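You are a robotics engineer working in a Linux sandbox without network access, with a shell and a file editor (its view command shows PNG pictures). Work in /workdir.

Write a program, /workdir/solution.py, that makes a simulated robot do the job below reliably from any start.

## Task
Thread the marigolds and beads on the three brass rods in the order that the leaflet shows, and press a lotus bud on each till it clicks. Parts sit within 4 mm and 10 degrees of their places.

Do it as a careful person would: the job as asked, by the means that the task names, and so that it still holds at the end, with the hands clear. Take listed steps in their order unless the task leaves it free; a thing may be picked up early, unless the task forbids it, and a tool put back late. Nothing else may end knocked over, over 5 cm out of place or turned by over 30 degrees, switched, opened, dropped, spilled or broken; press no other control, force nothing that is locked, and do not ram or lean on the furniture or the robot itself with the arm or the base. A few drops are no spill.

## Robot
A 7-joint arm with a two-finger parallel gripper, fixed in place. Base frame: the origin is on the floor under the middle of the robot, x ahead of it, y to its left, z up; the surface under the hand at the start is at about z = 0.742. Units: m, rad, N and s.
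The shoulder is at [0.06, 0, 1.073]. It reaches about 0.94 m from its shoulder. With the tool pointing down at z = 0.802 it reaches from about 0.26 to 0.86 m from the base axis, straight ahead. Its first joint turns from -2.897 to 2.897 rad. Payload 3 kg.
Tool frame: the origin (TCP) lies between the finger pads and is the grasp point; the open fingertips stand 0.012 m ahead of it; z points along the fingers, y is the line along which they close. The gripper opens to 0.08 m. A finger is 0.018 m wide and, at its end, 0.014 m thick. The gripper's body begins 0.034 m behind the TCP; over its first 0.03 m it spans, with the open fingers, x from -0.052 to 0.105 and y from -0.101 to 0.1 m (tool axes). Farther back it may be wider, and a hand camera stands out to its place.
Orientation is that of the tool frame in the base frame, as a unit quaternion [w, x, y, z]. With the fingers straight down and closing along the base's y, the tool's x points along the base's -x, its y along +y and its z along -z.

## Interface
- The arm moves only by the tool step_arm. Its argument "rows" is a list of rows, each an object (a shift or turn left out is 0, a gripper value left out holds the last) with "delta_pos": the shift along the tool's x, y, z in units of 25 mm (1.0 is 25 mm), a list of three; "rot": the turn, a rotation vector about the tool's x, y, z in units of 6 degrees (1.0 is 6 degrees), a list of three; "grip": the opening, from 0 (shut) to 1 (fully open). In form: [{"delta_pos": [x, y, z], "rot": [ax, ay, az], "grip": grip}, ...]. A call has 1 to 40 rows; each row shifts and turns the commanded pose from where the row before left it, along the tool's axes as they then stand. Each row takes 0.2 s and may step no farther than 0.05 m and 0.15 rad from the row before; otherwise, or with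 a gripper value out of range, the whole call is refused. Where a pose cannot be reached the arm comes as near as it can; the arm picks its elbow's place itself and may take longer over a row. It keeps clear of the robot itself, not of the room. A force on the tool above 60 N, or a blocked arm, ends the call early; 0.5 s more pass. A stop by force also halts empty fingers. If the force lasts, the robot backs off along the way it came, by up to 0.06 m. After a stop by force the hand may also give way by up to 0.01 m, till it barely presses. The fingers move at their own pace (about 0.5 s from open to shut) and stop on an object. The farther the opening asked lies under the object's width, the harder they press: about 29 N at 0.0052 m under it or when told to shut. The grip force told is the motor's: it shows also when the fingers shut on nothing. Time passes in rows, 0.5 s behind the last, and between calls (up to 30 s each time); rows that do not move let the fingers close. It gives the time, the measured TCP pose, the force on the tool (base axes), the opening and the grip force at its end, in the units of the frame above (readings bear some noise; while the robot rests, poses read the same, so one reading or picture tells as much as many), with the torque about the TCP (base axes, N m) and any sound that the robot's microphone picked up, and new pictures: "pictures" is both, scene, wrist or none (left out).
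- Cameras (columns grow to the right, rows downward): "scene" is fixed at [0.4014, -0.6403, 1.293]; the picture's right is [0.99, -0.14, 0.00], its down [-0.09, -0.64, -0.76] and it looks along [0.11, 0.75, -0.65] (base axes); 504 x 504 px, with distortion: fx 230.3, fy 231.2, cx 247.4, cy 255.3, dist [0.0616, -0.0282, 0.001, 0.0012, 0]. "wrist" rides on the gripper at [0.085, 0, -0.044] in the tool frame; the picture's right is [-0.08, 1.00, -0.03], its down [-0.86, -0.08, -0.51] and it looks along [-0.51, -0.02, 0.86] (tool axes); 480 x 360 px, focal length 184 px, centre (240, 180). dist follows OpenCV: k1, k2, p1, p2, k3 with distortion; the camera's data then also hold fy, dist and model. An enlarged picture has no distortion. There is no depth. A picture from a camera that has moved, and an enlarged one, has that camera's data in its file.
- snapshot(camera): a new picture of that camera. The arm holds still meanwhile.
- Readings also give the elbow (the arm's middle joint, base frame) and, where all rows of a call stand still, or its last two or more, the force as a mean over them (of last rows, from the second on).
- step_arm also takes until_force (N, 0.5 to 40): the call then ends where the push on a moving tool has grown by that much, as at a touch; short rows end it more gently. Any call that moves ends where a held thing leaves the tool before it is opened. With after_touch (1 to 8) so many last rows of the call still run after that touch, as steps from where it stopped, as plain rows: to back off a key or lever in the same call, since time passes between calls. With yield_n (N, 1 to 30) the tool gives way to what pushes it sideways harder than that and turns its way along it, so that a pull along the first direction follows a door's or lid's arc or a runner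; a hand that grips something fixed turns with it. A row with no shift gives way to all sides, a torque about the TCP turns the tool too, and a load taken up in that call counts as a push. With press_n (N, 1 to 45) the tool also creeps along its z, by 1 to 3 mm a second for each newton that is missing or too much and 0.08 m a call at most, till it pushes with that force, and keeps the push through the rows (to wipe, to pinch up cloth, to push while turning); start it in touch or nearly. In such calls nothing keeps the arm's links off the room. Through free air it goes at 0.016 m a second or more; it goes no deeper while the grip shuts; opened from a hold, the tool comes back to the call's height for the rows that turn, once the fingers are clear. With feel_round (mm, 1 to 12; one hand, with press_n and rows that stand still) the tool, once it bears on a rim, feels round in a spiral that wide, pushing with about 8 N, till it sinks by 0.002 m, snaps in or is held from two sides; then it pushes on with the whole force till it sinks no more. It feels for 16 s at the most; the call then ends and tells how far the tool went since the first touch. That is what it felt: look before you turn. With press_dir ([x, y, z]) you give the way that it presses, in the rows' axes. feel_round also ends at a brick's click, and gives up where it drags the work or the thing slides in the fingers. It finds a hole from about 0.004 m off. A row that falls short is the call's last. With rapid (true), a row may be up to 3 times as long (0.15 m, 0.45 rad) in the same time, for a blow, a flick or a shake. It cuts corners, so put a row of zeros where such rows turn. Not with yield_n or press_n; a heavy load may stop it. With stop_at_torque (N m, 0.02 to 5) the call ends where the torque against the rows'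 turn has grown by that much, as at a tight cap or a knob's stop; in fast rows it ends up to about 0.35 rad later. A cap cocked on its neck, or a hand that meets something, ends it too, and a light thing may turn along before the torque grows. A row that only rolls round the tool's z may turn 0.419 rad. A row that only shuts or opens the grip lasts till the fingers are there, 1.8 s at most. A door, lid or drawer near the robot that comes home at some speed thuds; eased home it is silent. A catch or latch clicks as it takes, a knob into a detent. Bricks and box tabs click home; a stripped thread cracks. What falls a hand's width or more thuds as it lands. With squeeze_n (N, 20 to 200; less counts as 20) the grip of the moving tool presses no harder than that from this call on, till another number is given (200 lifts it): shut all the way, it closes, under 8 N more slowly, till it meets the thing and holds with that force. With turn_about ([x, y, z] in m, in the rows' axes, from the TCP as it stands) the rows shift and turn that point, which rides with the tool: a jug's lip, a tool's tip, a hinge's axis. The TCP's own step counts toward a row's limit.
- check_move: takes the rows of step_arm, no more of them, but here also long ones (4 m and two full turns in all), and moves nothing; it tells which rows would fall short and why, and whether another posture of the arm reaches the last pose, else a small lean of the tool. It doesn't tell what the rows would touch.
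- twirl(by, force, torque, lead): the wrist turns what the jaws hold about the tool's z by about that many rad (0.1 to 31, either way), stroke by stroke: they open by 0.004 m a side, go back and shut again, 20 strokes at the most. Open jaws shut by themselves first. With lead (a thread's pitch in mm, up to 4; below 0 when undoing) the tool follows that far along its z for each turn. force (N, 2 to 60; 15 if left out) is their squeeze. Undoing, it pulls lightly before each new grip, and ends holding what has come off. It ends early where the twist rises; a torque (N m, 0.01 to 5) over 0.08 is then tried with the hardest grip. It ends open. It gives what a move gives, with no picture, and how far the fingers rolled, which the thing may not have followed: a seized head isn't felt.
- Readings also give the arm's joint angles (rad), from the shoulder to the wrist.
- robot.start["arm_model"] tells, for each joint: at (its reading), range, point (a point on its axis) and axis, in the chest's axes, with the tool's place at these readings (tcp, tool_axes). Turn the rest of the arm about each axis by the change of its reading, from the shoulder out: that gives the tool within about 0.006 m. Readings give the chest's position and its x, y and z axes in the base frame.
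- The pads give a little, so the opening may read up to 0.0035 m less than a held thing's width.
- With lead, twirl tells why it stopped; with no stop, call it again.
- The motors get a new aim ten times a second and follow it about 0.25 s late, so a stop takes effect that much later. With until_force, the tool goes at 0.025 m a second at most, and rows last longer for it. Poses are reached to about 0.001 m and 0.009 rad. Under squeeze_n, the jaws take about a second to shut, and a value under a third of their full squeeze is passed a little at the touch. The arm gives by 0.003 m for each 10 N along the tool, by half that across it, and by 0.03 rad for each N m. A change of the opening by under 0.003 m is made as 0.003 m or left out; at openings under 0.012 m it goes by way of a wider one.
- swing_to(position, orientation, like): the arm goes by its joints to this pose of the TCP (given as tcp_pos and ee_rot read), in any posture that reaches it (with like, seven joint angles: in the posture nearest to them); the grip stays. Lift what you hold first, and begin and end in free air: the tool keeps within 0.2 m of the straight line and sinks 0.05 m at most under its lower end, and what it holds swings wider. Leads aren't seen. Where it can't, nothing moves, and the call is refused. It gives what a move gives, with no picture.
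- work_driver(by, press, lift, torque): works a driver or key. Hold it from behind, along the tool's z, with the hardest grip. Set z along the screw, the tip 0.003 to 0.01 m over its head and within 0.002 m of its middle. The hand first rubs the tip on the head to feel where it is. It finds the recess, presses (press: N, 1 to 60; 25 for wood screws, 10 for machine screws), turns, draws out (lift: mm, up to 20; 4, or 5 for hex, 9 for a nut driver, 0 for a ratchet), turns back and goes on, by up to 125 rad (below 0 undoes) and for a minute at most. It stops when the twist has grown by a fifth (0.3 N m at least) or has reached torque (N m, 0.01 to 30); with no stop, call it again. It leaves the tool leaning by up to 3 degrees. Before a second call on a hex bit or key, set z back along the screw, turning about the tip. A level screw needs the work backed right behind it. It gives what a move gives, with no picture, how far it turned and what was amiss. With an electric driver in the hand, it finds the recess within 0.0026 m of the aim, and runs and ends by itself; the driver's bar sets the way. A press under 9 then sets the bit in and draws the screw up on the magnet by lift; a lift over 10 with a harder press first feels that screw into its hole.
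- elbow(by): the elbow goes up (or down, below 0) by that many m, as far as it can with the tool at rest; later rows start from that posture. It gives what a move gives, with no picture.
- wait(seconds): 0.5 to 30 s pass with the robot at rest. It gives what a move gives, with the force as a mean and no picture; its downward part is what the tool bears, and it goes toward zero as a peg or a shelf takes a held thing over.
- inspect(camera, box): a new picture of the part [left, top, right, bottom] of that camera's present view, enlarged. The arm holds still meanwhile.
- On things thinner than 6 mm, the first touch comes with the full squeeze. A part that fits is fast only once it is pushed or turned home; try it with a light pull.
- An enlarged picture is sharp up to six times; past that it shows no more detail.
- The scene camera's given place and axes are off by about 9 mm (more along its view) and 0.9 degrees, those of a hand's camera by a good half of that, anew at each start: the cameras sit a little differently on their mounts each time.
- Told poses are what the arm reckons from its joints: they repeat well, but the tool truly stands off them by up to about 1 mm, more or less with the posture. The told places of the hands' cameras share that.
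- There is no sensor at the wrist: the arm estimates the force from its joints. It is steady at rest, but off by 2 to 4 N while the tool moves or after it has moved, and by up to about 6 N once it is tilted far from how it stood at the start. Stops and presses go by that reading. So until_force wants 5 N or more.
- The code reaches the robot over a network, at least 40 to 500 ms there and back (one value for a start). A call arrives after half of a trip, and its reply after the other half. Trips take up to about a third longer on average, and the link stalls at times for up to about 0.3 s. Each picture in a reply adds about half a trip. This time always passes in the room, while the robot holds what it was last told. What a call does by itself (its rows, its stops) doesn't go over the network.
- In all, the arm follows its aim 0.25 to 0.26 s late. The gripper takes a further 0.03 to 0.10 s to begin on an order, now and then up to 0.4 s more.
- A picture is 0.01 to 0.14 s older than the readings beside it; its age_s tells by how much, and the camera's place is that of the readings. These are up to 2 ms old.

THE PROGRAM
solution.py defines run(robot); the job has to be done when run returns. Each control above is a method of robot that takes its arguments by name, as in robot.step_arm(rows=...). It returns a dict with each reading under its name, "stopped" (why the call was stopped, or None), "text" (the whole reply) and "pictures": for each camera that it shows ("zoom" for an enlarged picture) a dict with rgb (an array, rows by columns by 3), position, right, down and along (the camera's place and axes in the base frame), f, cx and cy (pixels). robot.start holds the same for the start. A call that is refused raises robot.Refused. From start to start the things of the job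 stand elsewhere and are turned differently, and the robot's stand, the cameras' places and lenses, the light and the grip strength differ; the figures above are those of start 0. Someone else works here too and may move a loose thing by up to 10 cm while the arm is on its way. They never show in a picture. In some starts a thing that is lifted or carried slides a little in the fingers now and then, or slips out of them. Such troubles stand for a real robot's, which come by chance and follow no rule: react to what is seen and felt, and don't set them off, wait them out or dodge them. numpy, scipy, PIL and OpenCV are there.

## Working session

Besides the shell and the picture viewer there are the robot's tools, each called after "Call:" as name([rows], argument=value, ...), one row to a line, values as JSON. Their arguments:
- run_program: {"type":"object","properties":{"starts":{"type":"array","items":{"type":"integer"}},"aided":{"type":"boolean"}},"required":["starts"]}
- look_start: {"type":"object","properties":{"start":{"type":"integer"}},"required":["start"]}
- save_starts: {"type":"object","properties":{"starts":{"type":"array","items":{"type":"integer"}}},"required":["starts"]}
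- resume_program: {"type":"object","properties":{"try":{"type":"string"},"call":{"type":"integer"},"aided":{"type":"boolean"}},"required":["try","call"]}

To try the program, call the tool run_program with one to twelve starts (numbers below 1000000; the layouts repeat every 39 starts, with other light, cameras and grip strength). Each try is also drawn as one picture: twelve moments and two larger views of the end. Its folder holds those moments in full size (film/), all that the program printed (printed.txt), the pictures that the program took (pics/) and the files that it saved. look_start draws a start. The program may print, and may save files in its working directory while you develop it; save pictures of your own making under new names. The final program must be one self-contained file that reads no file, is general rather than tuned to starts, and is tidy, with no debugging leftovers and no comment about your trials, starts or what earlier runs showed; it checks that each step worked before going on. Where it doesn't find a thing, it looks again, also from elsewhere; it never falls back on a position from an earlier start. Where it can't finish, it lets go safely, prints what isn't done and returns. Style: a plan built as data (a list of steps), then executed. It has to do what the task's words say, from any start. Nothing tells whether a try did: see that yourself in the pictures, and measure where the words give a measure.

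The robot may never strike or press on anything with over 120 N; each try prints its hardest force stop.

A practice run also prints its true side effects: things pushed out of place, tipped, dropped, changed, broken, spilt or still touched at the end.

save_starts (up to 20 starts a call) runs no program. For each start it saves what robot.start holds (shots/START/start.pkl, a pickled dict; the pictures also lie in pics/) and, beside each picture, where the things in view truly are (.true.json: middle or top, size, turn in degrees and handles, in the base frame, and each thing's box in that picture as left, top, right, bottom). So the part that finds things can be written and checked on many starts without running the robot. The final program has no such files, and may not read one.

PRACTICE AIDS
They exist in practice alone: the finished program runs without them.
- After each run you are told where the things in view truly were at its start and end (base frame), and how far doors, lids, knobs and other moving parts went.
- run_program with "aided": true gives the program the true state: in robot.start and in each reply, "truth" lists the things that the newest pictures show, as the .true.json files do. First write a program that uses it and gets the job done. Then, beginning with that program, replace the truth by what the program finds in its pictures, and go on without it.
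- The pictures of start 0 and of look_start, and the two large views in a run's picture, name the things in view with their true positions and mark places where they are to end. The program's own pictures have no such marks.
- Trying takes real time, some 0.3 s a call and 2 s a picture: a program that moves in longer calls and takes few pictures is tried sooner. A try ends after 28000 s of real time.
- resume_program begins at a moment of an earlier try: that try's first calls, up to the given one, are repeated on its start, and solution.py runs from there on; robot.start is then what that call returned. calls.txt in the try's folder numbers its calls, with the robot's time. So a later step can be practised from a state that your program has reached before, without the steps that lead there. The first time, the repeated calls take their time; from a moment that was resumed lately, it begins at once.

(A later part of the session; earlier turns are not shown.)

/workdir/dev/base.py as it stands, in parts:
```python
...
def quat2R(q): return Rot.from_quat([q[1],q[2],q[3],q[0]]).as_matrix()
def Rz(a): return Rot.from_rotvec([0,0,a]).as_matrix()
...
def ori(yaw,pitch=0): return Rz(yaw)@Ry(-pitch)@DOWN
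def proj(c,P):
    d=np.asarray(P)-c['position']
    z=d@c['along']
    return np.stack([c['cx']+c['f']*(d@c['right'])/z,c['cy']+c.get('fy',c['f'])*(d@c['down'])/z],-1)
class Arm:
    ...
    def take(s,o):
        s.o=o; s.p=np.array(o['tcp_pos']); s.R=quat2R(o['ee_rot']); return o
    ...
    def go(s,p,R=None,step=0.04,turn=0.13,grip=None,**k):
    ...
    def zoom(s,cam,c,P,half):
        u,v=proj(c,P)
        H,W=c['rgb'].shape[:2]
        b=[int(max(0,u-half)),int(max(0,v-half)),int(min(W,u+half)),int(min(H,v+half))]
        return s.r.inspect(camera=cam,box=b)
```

View /workdir/view/a.png

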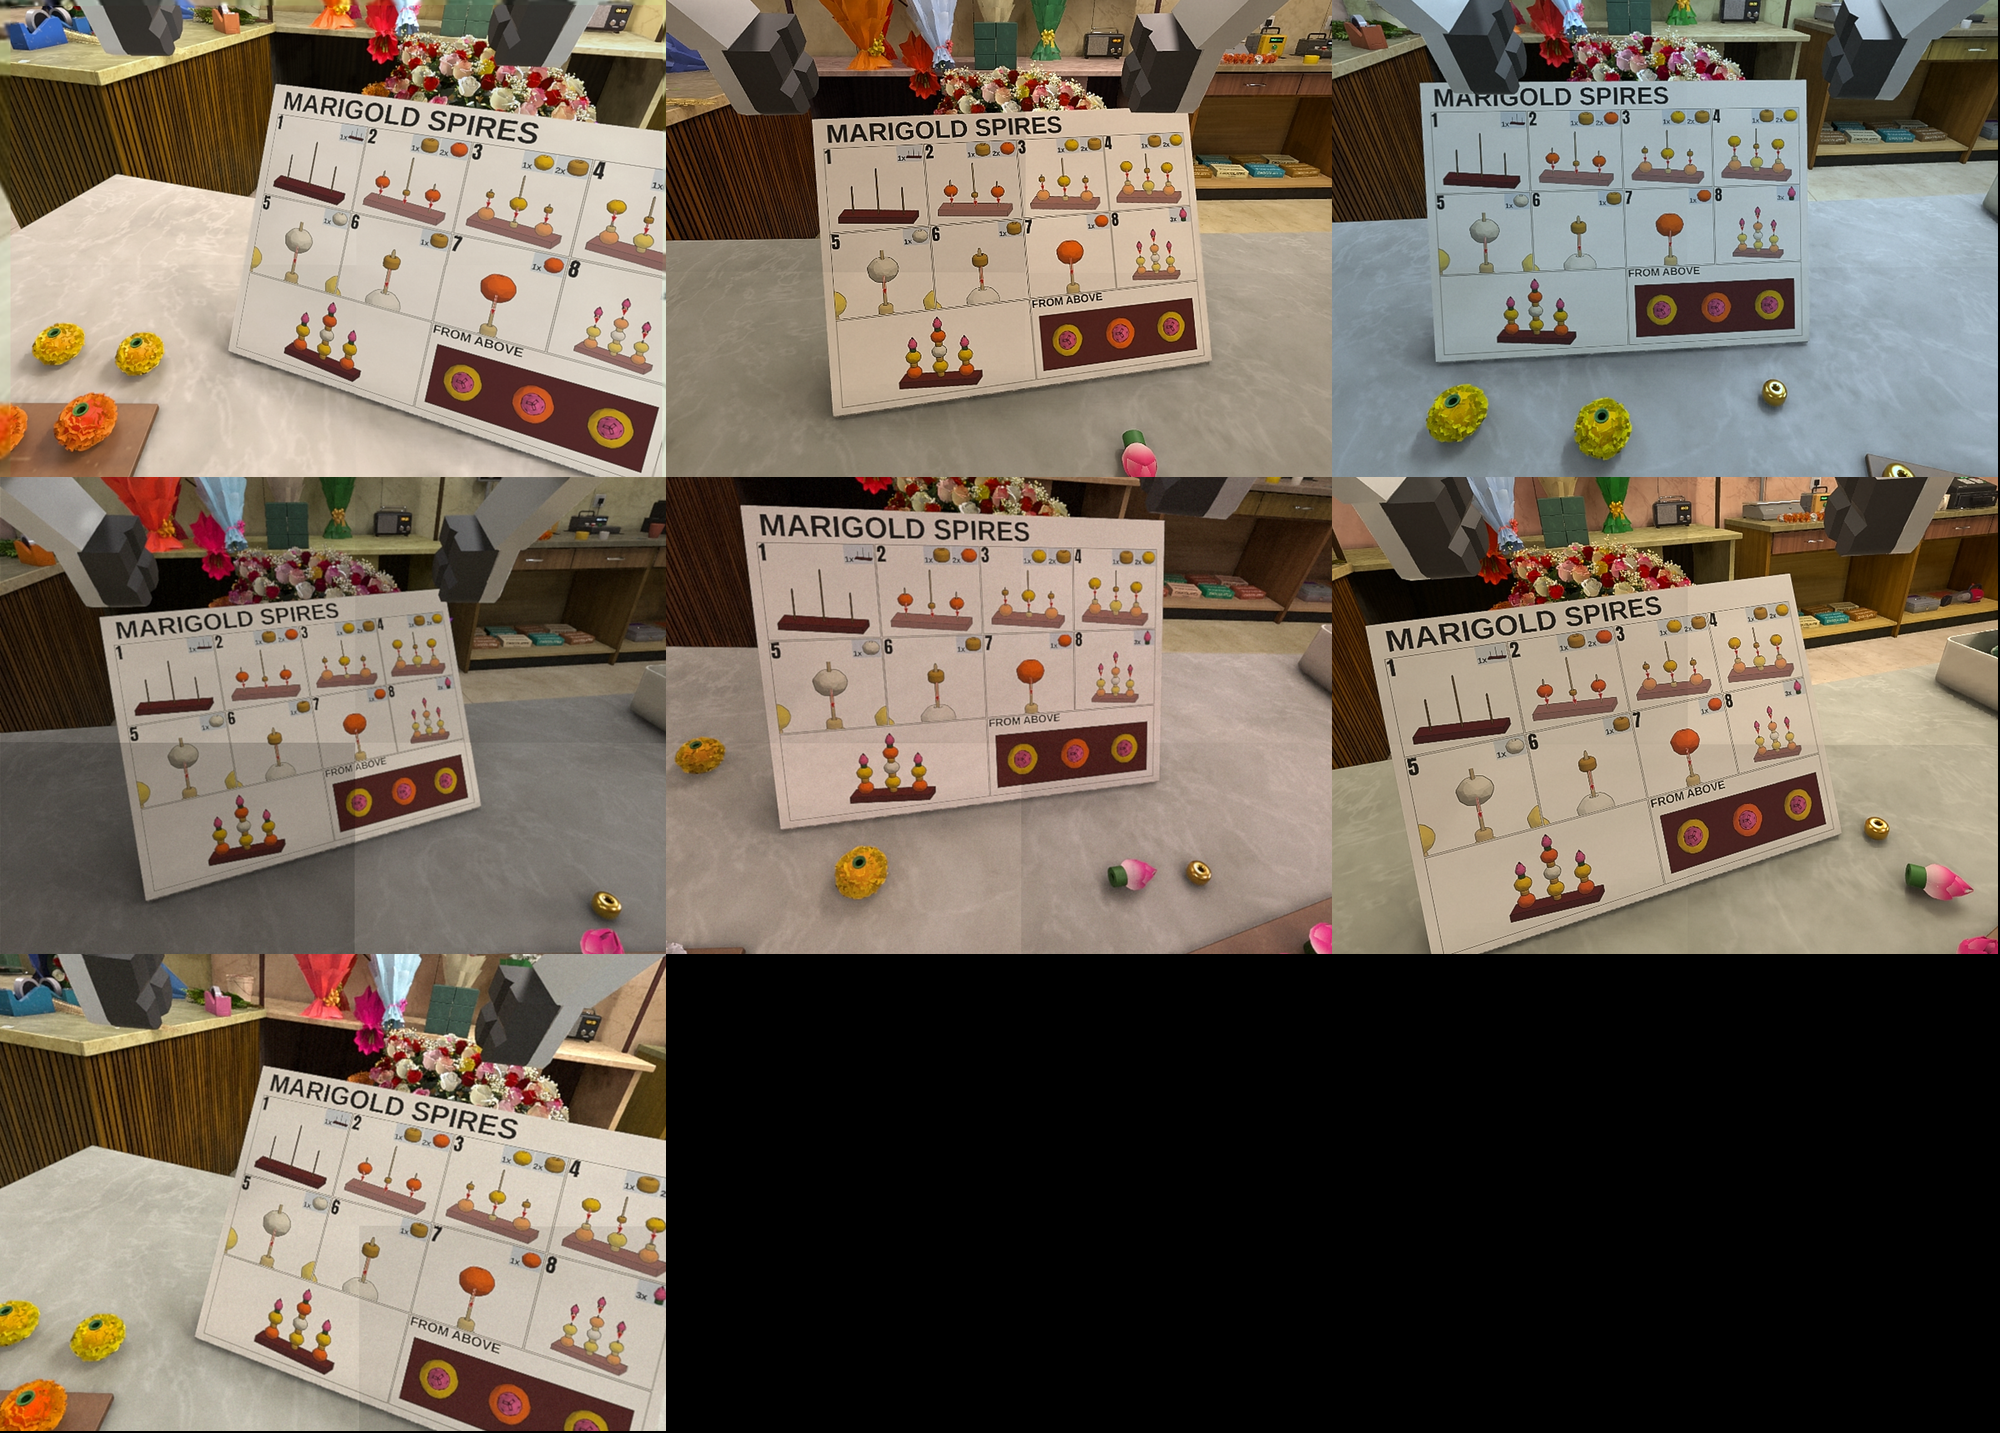

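View /workdir/runs/004_start4/film.png

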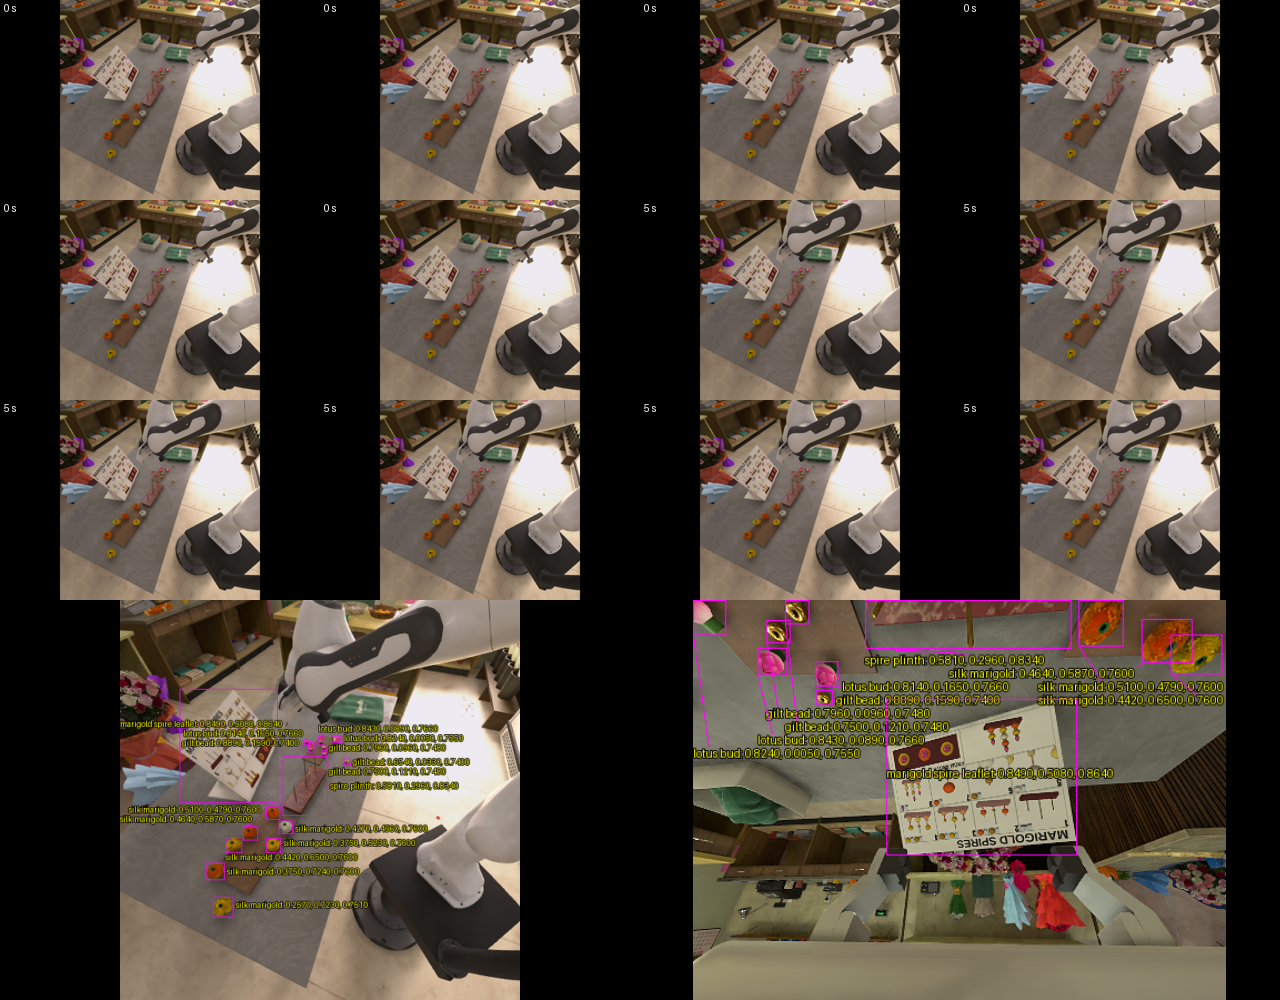

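```bash
cd /workdir; cat > dev/lay.py <<'E'
import json,numpy as np,cv2
from PIL import Image
S=np.full((5*400,8*250,3),255,np.uint8)
for s in range(39):
    T=json.load(open(f'shots/{s}/pics/000_scene.true.json'))['things']+json.load(open(f'shots/{s}/pics/000_wrist.true.json'))['things']
    pl=T[0]; c=np.array(pl['centre'][:2]); a=np.arctan2(c[1],c[0]-0.06)
    R=np.array([[np.cos(a),np.sin(a)],[-np.sin(a),np.cos(a)]])
    im=np.full((400,250,3),255,np.uint8)
    def px(p):
        q=R@(np.array(p[:2])-[0.06,0]); return (int(q[0]*290-30),int(200-q[1]*290))
    cv2.circle(im,(-30,200),int(0.8*290),(200,200,200),1);cv2.circle(im,(-30,200),int(0.3*290),(200,200,200),1)
    rs=[]
    for t in T:
        p=np.array(t['centre'][:2]); y=np.radians(t['yaw']); u=np.array([np.cos(y),np.sin(y)]); v=np.array([-u[1],u[0]])
        n=t['name']
        if n in('silk marigold','gilt bead','lotus bud'):
            col={'s':(255,140,0),'g':(120,120,0),'l':(255,0,200)}[n[0]]
            cv2.circle(im,px(p),int(t['size'][0]/2*290),col,-1)
            if t['tilt']>45: cv2.line(im,px(p),px(p+0.05*u),(0,150,0),2)
            rs.append((round(np.hypot(p[0]-.06,p[1]),3),n[-4:],t['tilt']))
        else:
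            cv2.polylines(im,[np.array([px(p+i*u*t['size'][0]/2+j*v*t['size'][1]/2) for i,j in((1,1),(1,-1),(-1,-1),(-1,1))])],True,(150,0,0),1)
            if 'plinth' not in n: print(s,t)
    rs=sorted(set(rs)); print(s,[(float(a),b,c) for a,b,c in rs[:1]+rs[-3:]],round(np.hypot(c[0]-.06,c[1]),3))
    cv2.putText(im,str(s),(5,20),0,0.6,(0,0,0),1); cv2.rectangle(im,(0,0),(249,399),(0,0,0),1)
    S[s//8*400:s//8*400+400,s%8*250:s%8*250+250]=im
Image.fromarray(S).save('view/a.png')
E
python3 dev/lay.py
```

```text
0 [(0.275, 'gold', 0), (0.711, ' bud', 90), (0.727, 'gold', 0), (0.777, 'bead', 0)] 0.51
1 [(0.538, ' bud', 90), (0.793, 'bead', 0), (0.81, 'gold', 0), (0.821, 'gold', 0)] 0.657
2 [(0.491, 'gold', 0), (0.729, ' bud', 90), (0.761, 'gold', 0), (0.883, 'bead', 0)] 0.57
3 [(0.329, ' bud', 90), (0.603, ' bud', 0), (0.635, 'gold', 0), (0.637, 'bead', 0)] 0.461
4 [(0.585, 'gold', 0), (0.79, 'gold', 0), (0.816, 'bead', 0), (0.844, 'bead', 0)] 0.599
5 [(0.439, 'gold', 0), (0.668, 'bead', 0), (0.712, 'bead', 0), (0.779, 'gold', 0)] 0.474
6 [(0.347, 'gold', 0), (0.732, 'bead', 0), (0.803, 'bead', 0), (0.845, ' bud', 90)] 0.516
7 [(0.432, 'gold', 0), (0.71, 'gold', 0), (0.73, ' bud', 90), (0.772, 'bead', 0)] 0.488
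8 [(0.336, 'gold', 0), (0.634, ' bud', 90), (0.709, 'bead', 0), (0.759, 'gold', 0)] 0.443
9 [(0.387, 'gold', 0), (0.723, 'bead', 0), (0.725, 'bead', 0), (0.868, 'bead', 0)] 0.487
10 [(0.455, ' bud', 90), (0.775, 'gold', 0), (0.807, 'gold', 0), (0.853, 'bead', 0)] 0.6
11 [(0.292, 'gold', 0), (0.655, ' bud', 0), (0.727, 'gold', 0), (0.827, ' bud', 90)] 0.523
12 [(0.457, 'gold', 0), (0.621, ' bud', 0), (0.657, 'bead', 0), (0.657, 'gold', 0)] 0.448
13 [(0.36, 'bead', 0), (0.596, 'bead', 0), (0.613, ' bud', 0), (0.628, 'gold', 0)] 0.477
14 [(0.422, 'gold', 0), (0.809, ' bud', 0), (0.868, 'bead', 0), (0.877, 'bead', 0)] 0.651
15 {'name': 'marigold board', 'centre': [0.593, 0.217, 0.745], 'size': [0.331, 0.148, 0.008], 'yaw': -91.0, 'tilt': 0, 'foot_top_z': [0.741, 0.749], 'box': [123, 286, 223, 354]}
15 {'name': 'marigold board', 'centre': [0.593, 0.217, 0.745], 'size': [0.331, 0.148, 0.008], 'yaw': -91.0, 'tilt': 0, 'foot_top_z': [0.741, 0.749], 'box': [125, 162, 288, 216]}
15 [(0.485, 'gold', 0), (0.643, 'gold', 0), (0.674, ' bud', 0), (0.689, 'gold', 0)] 0.509
16 [(0.479, 'gold', 0), (0.71, ' bud', 90), (0.756, 'gold', 0), (0.787, 'bead', 0)] 0.496
17 [(0.537, 'bead', 0), (0.752, 'bead', 0), (0.8, 'gold', 0), (0.857, ' bud', 90)] 0.564
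18 [(0.51, 'bead', 0), (0.684, 'gold', 0), (0.716, 'bead', 0), (0.775, 'gold', 0)] 0.534
19 [(0.52, ' bud', 90), (0.775, 'bead', 0), (0.798, 'bead', 0), (0.841, 'bead', 0)] 0.62
20 [(0.459, 'gold', 0), (0.746, ' bud', 90), (0.762, 'gold', 0), (0.811, 'bead', 0)] 0.534
21 [(0.555, 'gold', 0), (0.735, 'gold', 0), (0.837, 'bead', 0), (0.883, 'gold', 0)] 0.553
22 [(0.369, 'gold', 0), (0.656, 'bead', 0), (0.66, 'gold', 0), (0.725, 'bead', 0)] 0.463
23 {'name': 'marigold board', 'centre': [0.277, 0.587, 0.736], 'size': [0.313, 0.14, 0.008], 'yaw': -43.0, 'tilt': 0, 'foot_top_z': [0.732, 0.74], 'box': [198, 230, 245, 317]}
23 {'name': 'marigold board', 'centre': [0.277, 0.587, 0.736], 'size': [0.313, 0.14, 0.008], 'yaw': -43.0, 'tilt': 0, 'foot_top_z': [0.732, 0.74], 'box': [262, 44, 411, 188]}
23 [(0.406, 'gold', 0), (0.72, 'gold', 0), (0.737, ' bud', 90), (0.786, 'gold', 0)] 0.565
24 [(0.51, ' bud', 90), (0.789, 'gold', 0), (0.799, 'gold', 0), (0.84, 'bead', 0)] 0.62
25 [(0.381, 'bead', 0), (0.647, 'gold', 0), (0.665, 'gold', 0), (0.684, ' bud', 90)] 0.451
26 [(0.582, 'bead', 0), (0.848, 'bead', 0), (0.851, 'gold', 0), (0.873, 'bead', 0)] 0.594
27 [(0.453, 'gold', 0), (0.797, 'bead', 0), (0.817, 'gold', 0), (0.87, 'bead', 0)] 0.639
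28 [(0.461, 'gold', 0), (0.655, 'bead', 0), (0.752, 'gold', 0), (0.764, 'gold', 0)] 0.448
29 [(0.538, ' bud', 90), (0.78, ' bud', 0), (0.79, 'bead', 0), (0.834, 'bead', 0)] 0.659
30 [(0.417, 'gold', 0), (0.655, 'gold', 0), (0.668, 'bead', 0), (0.746, 'bead', 0)] 0.482
31 [(0.518, 'gold', 0), (0.784, 'gold', 0), (0.805, ' bud', 90), (0.834, 'bead', 0)] 0.537
32 [(0.514, 'gold', 0), (0.79, 'gold', 0), (0.815, 'gold', 0), (0.837, ' bud', 90)] 0.539
33 [(0.441, 'bead', 0), (0.697, 'bead', 0), (0.752, ' bud', 90), (0.767, 'gold', 0)] 0.525
34 [(0.449, 'gold', 0), (0.606, 'bead', 0), (0.665, 'bead', 0), (0.707, 'gold', 0)] 0.474
35 [(0.43, 'bead', 0), (0.662, ' bud', 90), (0.669, 'bead', 0), (0.686, 'gold', 0)] 0.529
36 [(0.376, ' bud', 90), (0.632, ' bud', 0), (0.639, 'bead', 0), (0.682, 'bead', 0)] 0.505
37 [(0.407, 'bead', 0), (0.745, 'bead', 0), (0.778, ' bud', 90), (0.843, 'gold', 0)] 0.533
38 [(0.452, 'bead', 0), (0.799, 'bead', 0), (0.833, 'gold', 0), (0.866, 'gold', 0)] 0.573
```

View /workdir/view/a.png

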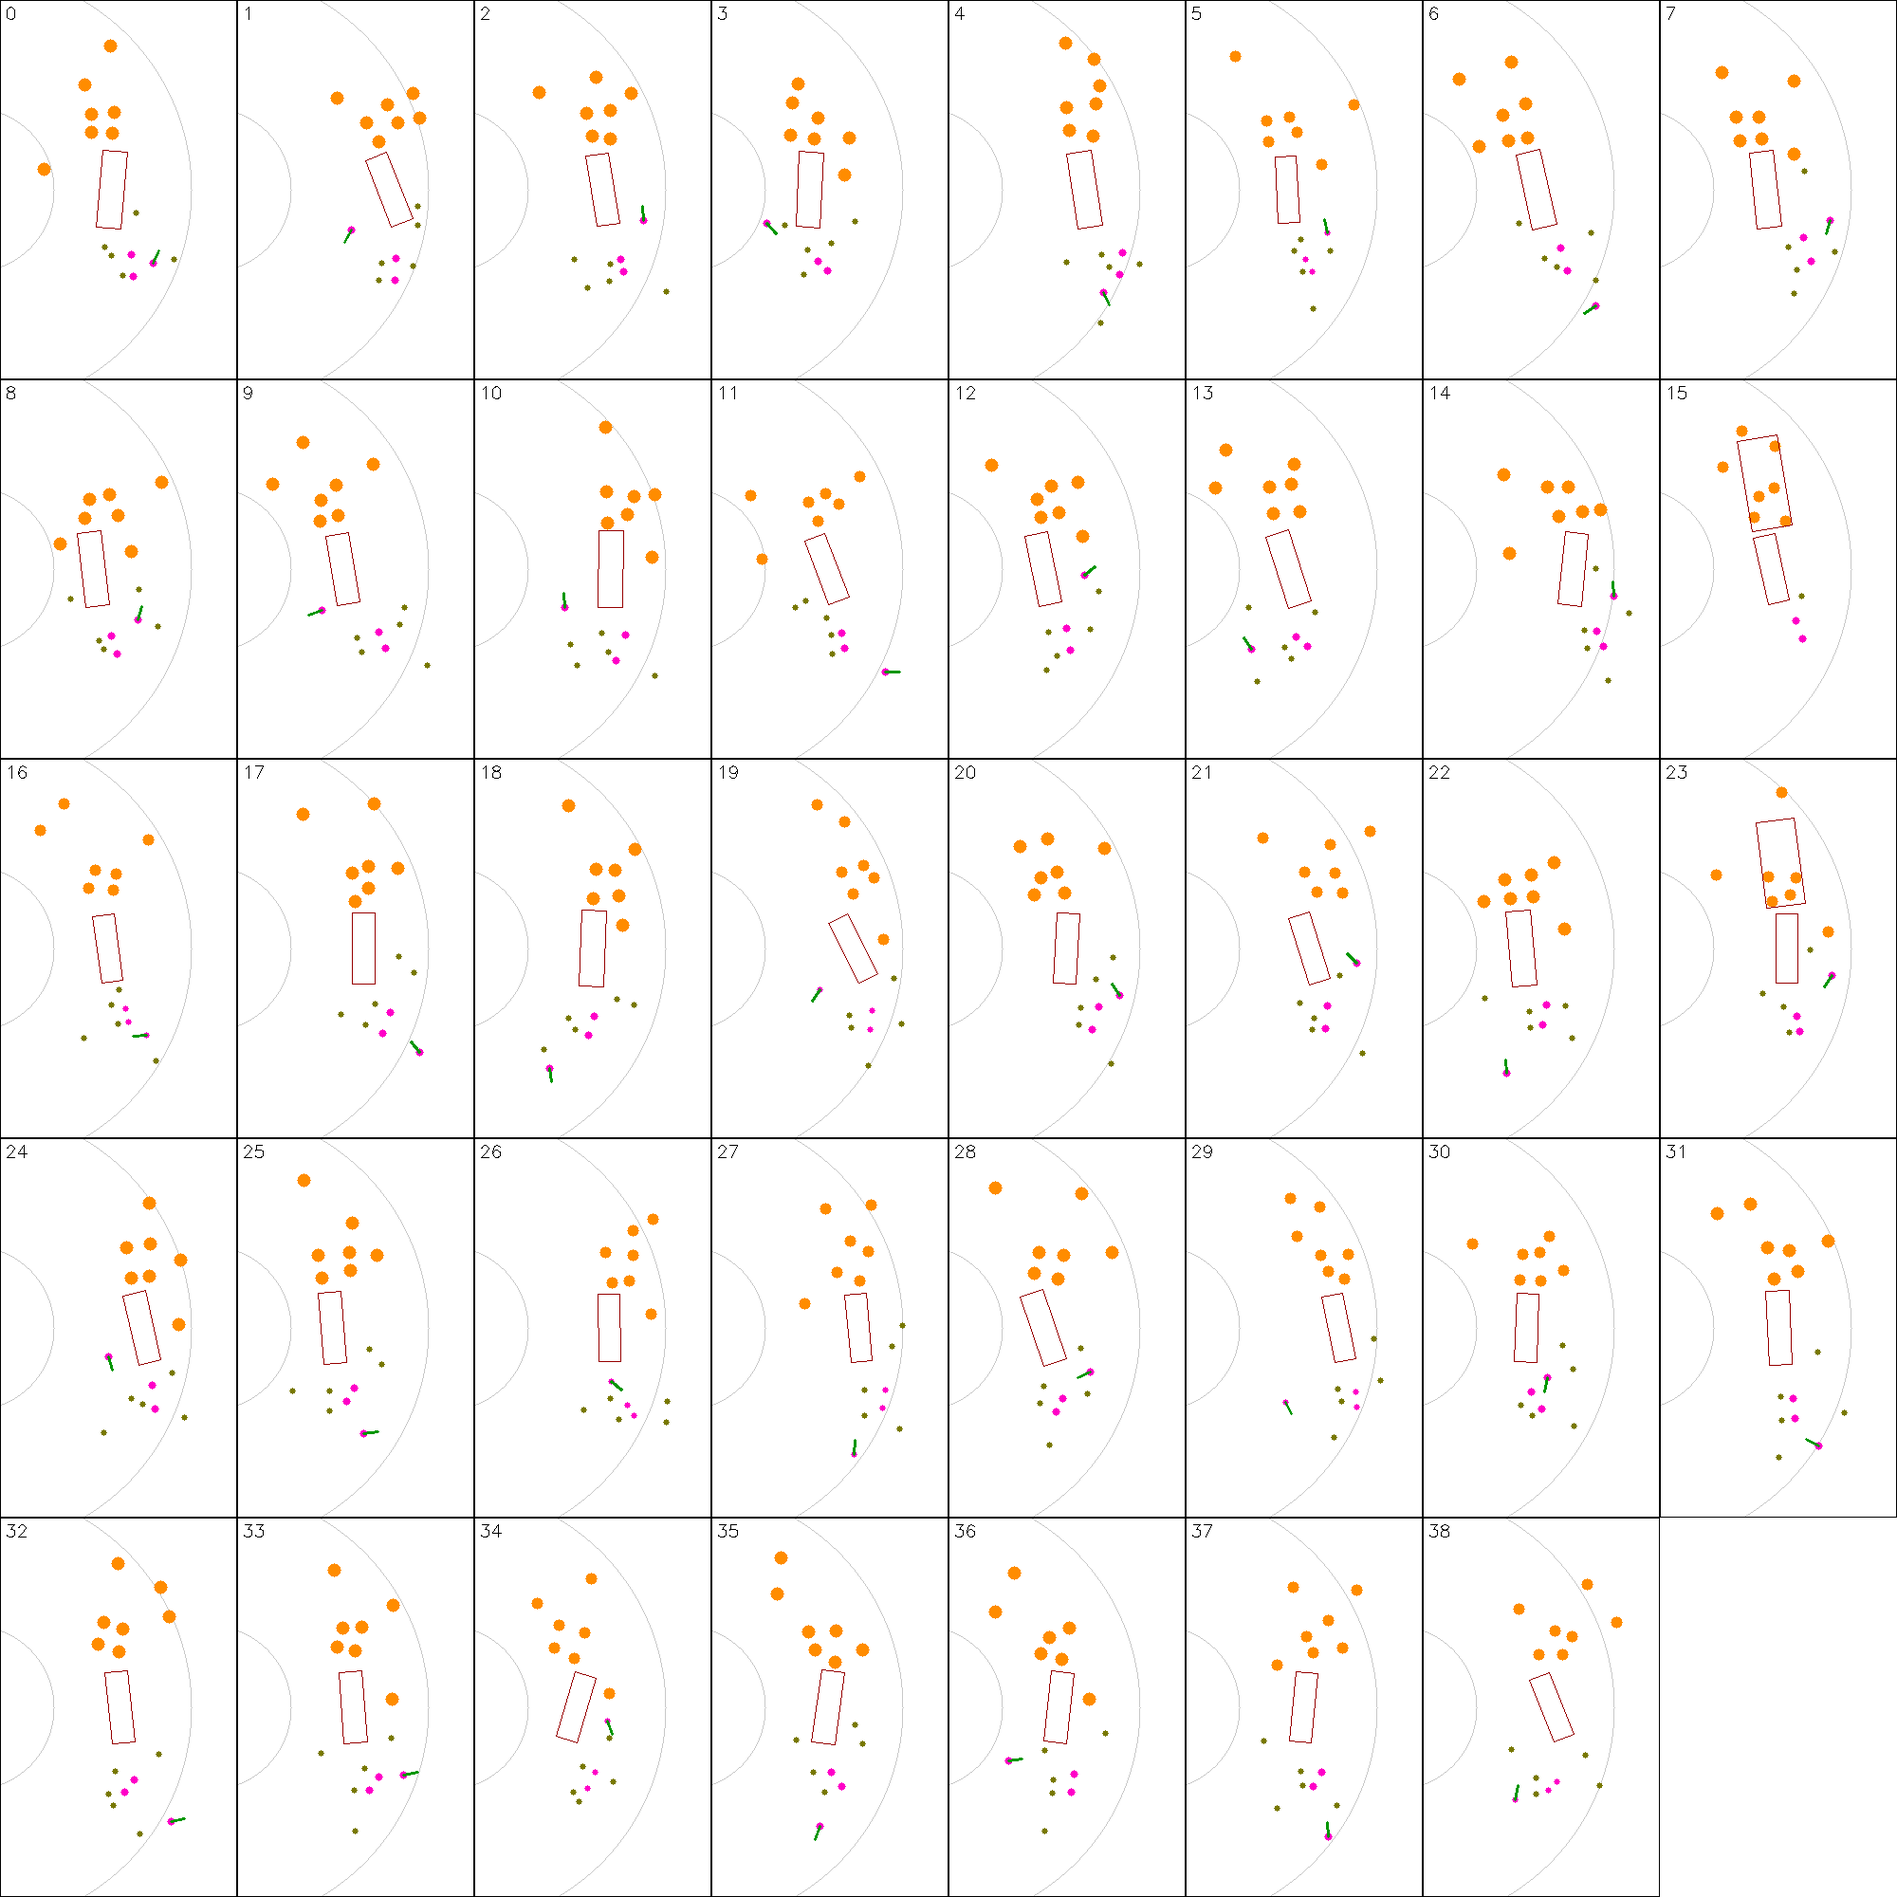

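```bash
cd /workdir; python3 -c "
import pickle,numpy as np,sys
sys.path.insert(0,'dev');from base import *
for s in range(0,39,2):
    d=pickle.load(open(f'shots/{s}/start.pkl','rb'))
    w=d['pictures']['wrist'];R=quat2R(d['ee_rot'])
    print(s,w['f'],w.get('dist'),w['rgb'].shape,np.round(R.T@(w['position']-d['tcp_pos']),4),np.round(R.T@w['along'],2),d['ee_rot'],d['pictures']['scene']['f'],d['pictures']['scene'].get('model'),d['chest position'],d['joint angles'])
"
cat > dev/e3.py <<'E'
def run(robot):
    a=Arm(robot)
    T=robot.start['truth']
    pl=[t for t in T if 'plinth' in t['name']][0]
    c=np.array(pl['centre']); yaw=np.radians(pl['yaw']+90); z0=pl['foot_top_z'][0]; s=pl['size'][0]/0.26
    f=Rz(yaw)[:,0]; l=Rz(yaw)[:,1]
    a.go(a.p*[1,1,0]+[0,0,1.08])
    tips=[c*[1,1,0]+[0,0,z0+s*h]+l*k*0.085*s for k,h in((1,.123),(0,.191),(-1,.123))]
    S=[];Z=[];H=[]
    for dy,pt,dz,back in((0,0,.04,0),(1.2,0,.04,0),(1.2,-0.5,.12,0),(0,-0.5,0.15,0),(-1.3,0.2,.1,0.05),(-1.57,0,.04,0),(-2.4,0,.1,0),(0,0.3,0.08,0.15)):
        o=a.go(tips[1]+[0,0,dz]-back*Rz(yaw+dy)[:,0],ori(yaw+dy,pt),pictures='both')
        o2=robot.wait(seconds=0.5); print(o['tcp_pos'],o2['tcp_pos'],o['joint angles']); a.take(o2)
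        S.append(o)
        Z.append([a.zoom('wrist',o['pictures']['wrist'],t,40)['pictures']['zoom'] if (abs(proj(o['pictures']['wrist'],t)-[240,180])<[230,170]).all() else None for t in tips])
        H.append(a.zoom('scene',o['pictures']['scene'],a.p-0.08*a.R[:,2],75)['pictures']['zoom'])
    pickle.dump((S,Z,H),open('S.pkl','wb'))
    p=a.p.copy()
    for i in range(4):
        a.go(p+[0.0005,0,0])
    for i in range(3):
        a.go(p+[0.05,0.02,0])
    print(robot.check_move(rows=[dict(delta_pos=[-30,0,0])]))
    print(robot.check_move(rows=[dict(delta_pos=[-3,0,0])]))
E
cat dev/base.py dev/e3.py > solution.py
```

```text
0 183.5 None (360, 480, 3) [ 0.0857  0.0007 -0.045 ] [-0.5  -0.02  0.86] [0.0, 0.0, 1.0, 0.0] 230.3 radial [0.0, 0.0, 1.0727] [0.468, -0.358, 0.026, 2.428, 0.01, 1.073, 0.489]
2 151.5 None (360, 480, 3) [ 0.0862 -0.0017 -0.0433] [-0.63 -0.02  0.78] [0.0, 0.0, 1.0, 0.0] 209.1 radial [-0.0001, -0.0001, 1.073] [0.867, -0.005, 0.009, 2.255, 0.0, 0.892, 0.878]
4 174.3 None (360, 480, 3) [ 0.0893 -0.0051 -0.0497] [-0.62 -0.05  0.78] [0.0, 0.0, 1.0, 0.0] 239.3 radial [-0.0, -0.0, 1.0731] [-0.073, -0.243, -0.03, 2.475, -0.009, 0.911, -0.096]
6 178.7 None (360, 480, 3) [ 0.0951 -0.0035 -0.0497] [-0.5  -0.03  0.86] [0.0, 0.0, 1.0, 0.0] 234.8 radial [0.0, -0.0001, 1.073] [0.23, -0.295, 0.003, 2.541, 0.002, 0.895, 0.234]
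8 163.8 None (360, 480, 3) [ 0.0847  0.0069 -0.0459] [-0.59  0.06  0.81] [0.0, 0.0, 1.0, 0.0] 215.0 radial [-0.0001, -0.0, 1.073] [0.002, -0.206, -0.012, 2.377, -0.003, 0.97, -0.009]
10 164.7 None (360, 480, 3) [ 0.0932  0.0005 -0.0441] [-0.55 -0.06  0.84] [0.0, 0.0, 1.0, 0.0] 214.5 radial [-0.0, -0.0, 1.073] [0.342, -0.604, -0.009, 2.642, -0.007, 1.103, 0.337]
12 182.6 None (360, 480, 3) [ 0.085  -0.005  -0.0446] [-0.53 -0.02  0.85] [0.0, 0.0, 1.0, 0.0] 242.9 radial [-0.0001, -0.0001, 1.073] [0.82, -0.288, 0.005, 2.449, 0.002, 0.983, 0.826]
14 160.9 None (360, 480, 3) [ 0.0857  0.0008 -0.047 ] [-0.59  0.06  0.81] [0.001, -0.001, 1.0, -0.001] 185.8 radial [0.0, 0.0002, 1.073] [0.522, -0.328, 0.024, 2.466, 0.007, 1.002, 0.541]
16 161.3 None (360, 480, 3) [ 0.0964  0.0009 -0.0496] [-0.59  0.02  0.8 ] [-0.001, 0.0, 1.0, 0.0] 211.6 radial [0.0001, -0.0001, 1.0731] [0.072, -0.25, -0.243, 2.58, -0.084, 0.806, -0.108]
18 156.1 None (360, 480, 3) [ 0.0932 -0.0027 -0.0442] [-0.6  -0.02  0.8 ] [0.0, 0.001, 1.0, 0.0] 202.0 radial [0.0001, 0.0002, 1.073] [1.204, -0.562, 0.36, 2.588, 0.213, 1.094, 1.414]
20 176.5 None (360, 480, 3) [ 0.0855  0.0042 -0.0438] [-0.6  -0.06  0.8 ] [0.0, 0.0, 1.0, 0.0] 208.0 radial [0.0001, 0.0, 1.0731] [0.288, -0.618, 0.007, 2.649, 0.005, 1.11, 0.293]
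22 180.6 None (360, 480, 3) [ 0.0881  0.0006 -0.0477] [-0.56 -0.04  0.83] [0.001, -0.001, 1.0, 0.0] 218.8 radial [0.0001, -0.0001, 1.0731] [0.461, -0.253, 0.016, 2.335, 0.003, 1.058, 0.473]
24 164.2 None (360, 480, 3) [ 0.0832 -0.0012 -0.0443] [-0.57 -0.    0.82] [0.001, -0.001, 1.0, 0.0] 211.1 radial [0.0001, 0.0002, 1.073] [0.463, -0.143, 0.002, 2.269, -0.002, 1.014, 0.464]
26 164.8 None (360, 480, 3) [ 0.0931 -0.0046 -0.0481] [-0.5  -0.02  0.87] [0.0, 0.0, 1.0, 0.0] 257.9 radial [-0.0001, 0.0, 1.073] [1.328, -0.206, 0.012, 2.409, 0.003, 0.939, 1.337]
28 147.0 None (360, 480, 3) [ 0.0922 -0.0021 -0.0476] [-0.55  0.05  0.83] [-0.001, 0.0, 1.0, 0.0] 174.5 radial [0.0, 0.0, 1.0733] [0.312, -0.253, 0.0, 2.566, 0.0, 0.831, 0.312]
30 174.4 None (360, 480, 3) [ 0.0883  0.0065 -0.0472] [-0.51 -0.01  0.86] [0.0, 0.0, 1.0, 0.0] 263.7 radial [0.0002, 0.0001, 1.073] [0.161, -0.26, 0.002, 2.571, 0.0, 0.831, 0.161]
32 158.3 None (360, 480, 3) [ 0.0892 -0.0012 -0.0439] [-0.5   0.05  0.87] [0.0, -0.001, 1.0, 0.0] 197.5 radial [0.0, -0.0001, 1.0731] [-0.005, -0.36, -0.396, 2.632, -0.182, 0.85, -0.26]
34 157.7 None (360, 480, 3) [ 0.084   0.0037 -0.0451] [-0.57  0.01  0.82] [-0.002, -0.002, 1.0, -0.002] 215.7 radial [-0.0001, -0.0001, 1.073] [-0.724, -0.471, -0.045, 2.665, -0.03, 0.949, -0.75]
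36 155.1 None (360, 480, 3) [ 0.0832  0.0065 -0.044 ] [-0.57 -0.04  0.82] [0.001, -0.001, 1.0, 0.0] 202.0 radial [-0.0001, -0.0002, 1.073] [0.188, -0.209, -0.382, 2.436, -0.099, 0.901, -0.127]
38 170.1 None (360, 480, 3) [ 0.088  -0.0001 -0.0463] [-0.59  0.05  0.81] [0.0, -0.001, 1.0, 0.0] 159.7 radial [0.0, 0.0, 1.073] [0.716, -0.141, 0.0, 2.211, 0.0, 1.072, 0.714]
```

Call:
run_program(starts=[0], aided=true)

```text
start 0: the program ran to its end; ended at 44 s after 58 calls; force stops 0; side effects: none; picture: runs/005_start0/film.png
truly, at the start (base frame, m): spire plinth middle [0.552, -0.134, 0.845], turned -110.0 degrees; silk marigold middle [0.557, 0.258, 0.77], turned -10.0 degrees; gilt bead middle [0.615, -0.237, 0.751], turned -135.0 degrees; silk marigold middle [0.685, 0.371, 0.762], turned 23.0 degrees; gilt bead middle [0.702, -0.438, 0.751], turned -59.0 degrees; silk marigold middle [0.635, 0.136, 0.77], turned -136.0 degrees; gilt bead middle [0.509, -0.446, 0.759], turned 91.0 degrees; silk marigold middle [0.553, 0.151, 0.77], turned -40.0 degrees; gilt bead middle [0.489, -0.365, 0.759], turned -27.0 degrees; silk marigold middle [0.335, 0.003, 0.762], turned -8.0 degrees; silk marigold middle [0.608, 0.062, 0.77], turned -166.0 degrees; gilt bead middle [0.472, -0.33, 0.759], turned -164.0 degrees; silk marigold middle [0.537, 0.085, 0.77], turned -109.0 degrees; lotus bud middle [0.56, -0.381, 0.778], turned -83.0 degrees; lotus bud middle [0.545, -0.46, 0.778], turned -46.0 degrees; lotus bud middle [0.625, -0.432, 0.758], turned 47.0 degrees
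truly, at the end (base frame, m): spire plinth middle [0.552, -0.134, 0.845], turned -110.0 degrees; silk marigold middle [0.557, 0.258, 0.77], turned -10.0 degrees; gilt bead middle [0.615, -0.237, 0.751], turned -135.0 degrees; silk marigold middle [0.685, 0.371, 0.762], turned 23.0 degrees; gilt bead middle [0.702, -0.438, 0.751], turned -59.0 degrees; silk marigold middle [0.635, 0.136, 0.77], turned -136.0 degrees; gilt bead middle [0.509, -0.446, 0.759], turned 91.0 degrees; silk marigold middle [0.553, 0.151, 0.77], turned -40.0 degrees; gilt bead middle [0.489, -0.365, 0.759], turned -27.0 degrees; silk marigold middle [0.335, 0.003, 0.762], turned -8.0 degrees; silk marigold middle [0.608, 0.062, 0.77], turned -166.0 degrees; gilt bead middle [0.472, -0.33, 0.759], turned -164.0 degrees; silk marigold middle [0.537, 0.085, 0.77], turned -109.0 degrees; lotus bud middle [0.56, -0.381, 0.778], turned -83.0 degrees; lotus bud middle [0.545, -0.46, 0.778], turned -46.0 degrees; lotus bud middle [0.625, -0.432, 0.758], turned 47.0 degrees
.031, 0.031, 0.053], 'yaw': 47.0, 'tilt': 90, 'foot_top_z': [0.742, 0.774]}], 'pictures': {}}
{'stopped': None, 'text': 'every row is in reach', 'every row is in reach': '', 'truth': [{'name': 'spire plinth', 'centre': [0.552, -0.134, 0.845], 'size': [0.278, 0.09, 0.204], 'yaw': -110.0, 'tilt': 0, 'foot_top_z': [0.742, 0.947]}, {'name': 'silk marigold', 'centre': [0.557, 0.258, 0.77], 'size': [0.053, 0.051, 0.039], 'yaw': -10.0, 'tilt': 0, 'foot_top_z': [0.751, 0.79]}, {'name': 'gilt bead', 'centre': [0.615, -0.237, 0.751], 'size': [0.025, 0.025, 0.017], 'yaw': -135.0, 'tilt': 0, 'foot_top_z': [0.743, 0.76]}, {'name': 'silk marigold', 'centre': [0.685, 0.371, 0.762], 'size': [0.053, 0.051, 0.039], 'yaw': 23.0, 'tilt': 0, 'foot_top_z':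 [0.743, 0.781]}, {'name': 'gilt bead', 'centre': [0.702, -0.438, 0.751], 'size': [0.025, 0.025, 0.017], 'yaw': -59.0, 'tilt': 0, 'foot_top_z': [0.743, 0.76]}, {'name': 'silk marigold', 'centre': [0.635, 0.136, 0.77], 'size': [0.053, 0.051, 0.039], 'yaw': -136.0, 'tilt': 0, 'foot_top_z': [0.751, 0.79]}, {'name': 'gilt bead', 'centre': [0.509, -0.446, 0.759], 'size': [0.025, 0.025, 0.017], 'yaw': 91.0, 'tilt': 0, 'foot_top_z': [0.751, 0.768]}, {'name': 'silk marigold', 'centre': [0.553, 0.151, 0.77], 'size': [0.053, 0.051, 0.039], 'yaw': -40.0, 'tilt': 0, 'foot_top_z': [0.751, 0.79]}, {'name': 'gilt bead', 'centre': [0.489, -0.365, 0.759], 'size': [0.025, 0.025, 0.017], 'yaw': -27.0, 'tilt': 0, 'foot_top_z': [0.751, 0.768]}, {'name': 'silk marigold', 'centre': [0.335, 0.003, 0.762], 'size': [0.053, 0.051, 0.039], 'yaw': -8.0, 'tilt': 0, 'foot_top_z': [0.743, 0.781]}, {'name': 'silk marigold', 'centre': [0.608, 0.062, 0.77], 'size': [0.053, 0.051, 0.039], 'yaw': -166.0, 'tilt': 0, 'foot_top_z': [0.751, 0.79]}, {'name': 'gilt bead', 'centre': [0.472, -0.33, 0.759], 'size': [0.025, 0.025, 0.017], 'yaw': -164.0, 'tilt': 0, 'foot_top_z': [0.751, 0.768]}, {'name': 'silk marigold', 'centre': [0.537, 0.085, 0.77], 'size': [0.053, 0.051, 0.039], 'yaw': -109.0, 'tilt': 0, 'foot_top_z': [0.751, 0.79]}, {'name': 'lotus bud', 'centre': [0.56, -0.381, 0.778], 'size': [0.031, 0.031, 0.053], 'yaw': -83.0, 'tilt': 0, 'foot_top_z': [0.751, 0.804]}, {'name': 'lotus bud', 'centre': [0.545, -0.46, 0.778], 'size': [0.031, 0.031, 0.053], 'yaw': -46.0, 'tilt': 0, 'foot_top_z': [0.751, 0.804]}, {'name': 'lotus bud', 'centre': [0.625, -0.432, 0.758], 'size': [0.031, 0.031, 0.053], 'yaw': 47.0, 'tilt': 90, 'foot_top_z': [0.742, 0.774]}], 'pictures': {}}
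```

```bash
cd /workdir; cut -c1-600 runs/005_start0/printed.txt; python3 -c "
import pickle,numpy as np
from PIL import Image
S,Z,H=pickle.load(open('runs/005_start0/S.pkl','rb'))
a=np.vstack([np.hstack([h['rgb'] for h in H[i*4:i*4+4]]) for i in range(2)])
b=np.vstack([np.hstack([z[k]['rgb'][:,114:366] if z[k] else np.zeros((360,252,3),np.uint8) for z in Z]) for k in range(2)])
Image.fromarray(np.vstack([a,b])).save('view/a.png')"
```

```text
go [0.4389 0.2052 1.08  ] err [ 0.   0.  -0.2] [0. 0. 0.] None [0.0, 0.0, 0.0] 0.08 1.0
go [ 0.552  -0.134   0.9862] err [ 0.4  1.2 -0.3] [-0.09  0.13  0.19] None [1.5, -0.2, -0.5] 0.08 4.3
[0.5524, -0.1328, 0.9859] [0.5523, -0.1328, 0.9859] [0.112, 0.0, -0.374, 2.306, -0.003, 0.84, 0.086]
go [ 0.552  -0.134   0.9862] err [-0.5 -1.2 -0.1] [ 0.35 -0.22 -0.09] None [1.2, -0.4, -1.0] 0.08 9.3
[0.5515, -0.1352, 0.9861] [0.5515, -0.1352, 0.9861] [0.094, -0.003, -0.365, 2.309, 0.007, 0.834, -1.122]
go [ 0.552  -0.134   1.0662] err [ 0.5  0.3 -0.1] [-0.14 -0.4  -0.29] None [1.1, -1.9, 0.2] 0.08 12.3
[0.5525, -0.1337, 1.0661] [0.5524, -0.1334, 1.0665] [0.166, 0.056, -0.288, 2.007, -0.4, 1.388, -0.834]
go [ 0.552  -0.134   1.0962] err [-0.1 -0.4  0.5] [-0.01  0.05 -0.09] None [0.7, 1.3, -0.7] 0.08 16.6
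[0.5519, -0.1344, 1.0967] [0.5519, -0.1344, 1.0965] [0.072, 0.208, -0.389, 1.707, 0.091, 1.744, 0.014]
go [ 0.5559 -0.0842  1.0462] err [-0.1  0.3 -0.8] [-0.07  0.08  0.4 ] None [-0.2, -0.9, -0.3] 0.08 21.4
[0.5558, -0.0839, 1.0454] [0.5558, -0.0841, 1.0456] [0.161, -0.108, -0.264, 2.265, -0.276, 0.993, 1.695]
go [ 0.552  -0.134   0.9862] err [-1.1 -0.8 -0.2] [-0.32  0.06 -0.25] None [0.9, 1.3, -0.4] 0.08 24.2
[0.5509, -0.1348, 0.986] [0.5511, -0.134, 0.9864] [0.087, -0.005, -0.354, 2.311, -0.01, 0.834, 1.665]
go [ 0.552  -0.134   1.0462] err [ 0.1 -0.7 -0.2] [-0.09 -0.13 -0.23] None [0.4, -0.4, -0.5] 0.08 30.3
[0.5521, -0.1347, 1.046] [0.552, -0.134, 1.0461] [-1.745, -0.517, 1.36, 2.206, 0.565, 1.121, 2.068]
go [ 0.411  -0.0827  1.0262] err [ 0.3 -0.4  0.2] [0.56 0.04 0.16] None [2.0, -2.0, -0.1] 0.08 36.3
[0.4113, -0.0831, 1.0264] [0.4114, -0.0833, 1.0263] [-0.689, -0.77, 0.539, 2.896, 0.541, 0.698, -0.258]
go [ 0.4119 -0.0833  1.0263] err [-0.5  0.1  0. ] [0. 0. 0.] None [2.1, -2.0, 0.0] 0.08 38.7
go [ 0.4119 -0.0833  1.0263] err [0.4 0.1 0.2] [ 0.04  0.11 -0.11] None [1.9, -0.8, 0.3] 0.08 39.5
go [ 0.4119 -0.0833  1.0263] err [0.4 0.1 0.3] [-0.02  0.    0.11] None [1.9, -0.7, 0.3] 0.08 40.3
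go [ 0.4119 -0.0833  1.0263] err [0.4 0.1 0.2] [0. 0. 0.] None [1.9, -0.8, 0.3] 0.08 41.1
go [ 0.4614 -0.0633  1.0263] err [-0.9  0.3  0.1] [ 0.04  0.11 -0.11] None [0.5, -1.9, -0.9] 0.08 42.0
go [ 0.4614 -0.0633  1.0263] err [ 0.5 -0.1 -0.4] [-0.04 -0.11  0.11] None [2.1, -1.0, 0.0] 0.08 42.8
go [ 0.4614 -0.0633  1.0263] err [-0.6  0.  -0.3] [-0.   -0.11 -0.11] None [0.7, -0.9, -0.2] 0.08 43.6
{'stopped': None, 'text': 'would fall short: row 1 (row 1: the arm is stretched; short by 0.316 m and 0.0 rad; no clear posture reaches the last pose from here)', 'would fall short': 'row 1 (row 1: the arm is stretched; short by 0.316 m and 0.0 rad; no clear posture reaches the last pose from here)', 'truth': [{'name': 'spire plinth', 'centre': [0.552, -0.134, 0.845], 'size': [0.278, 0.09, 0.204], 'yaw': -110.0, 'tilt': 0, 'foot_top_z': [0.742, 0.947]}, {'name': 'silk marigold', 'centre': [0.557, 0.258, 0.77], 'size': [0.053, 0.051, 0.039], 'yaw': -10.0, 'tilt': 0, 'foot_top_z': [0.751, 0.79]}
{'stopped': None, 'text': 'every row is in reach', 'every row is in reach': '', 'truth': [{'name': 'spire plinth', 'centre': [0.552, -0.134, 0.845], 'size': [0.278, 0.09, 0.204], 'yaw': -110.0, 'tilt': 0, 'foot_top_z': [0.742, 0.947]}, {'name': 'silk marigold', 'centre': [0.557, 0.258, 0.77], 'size': [0.053, 0.051, 0.039], 'yaw': -10.0, 'tilt': 0, 'foot_top_z': [0.751, 0.79]}, {'name': 'gilt bead', 'centre': [0.615, -0.237, 0.751], 'size': [0.025, 0.025, 0.017], 'yaw': -135.0, 'tilt': 0, 'foot_top_z': [0.743, 0.76]}, {'name': 'silk marigold', 'centre': [0.685, 0.371, 0.762], 'size': [0.053, 0.
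```

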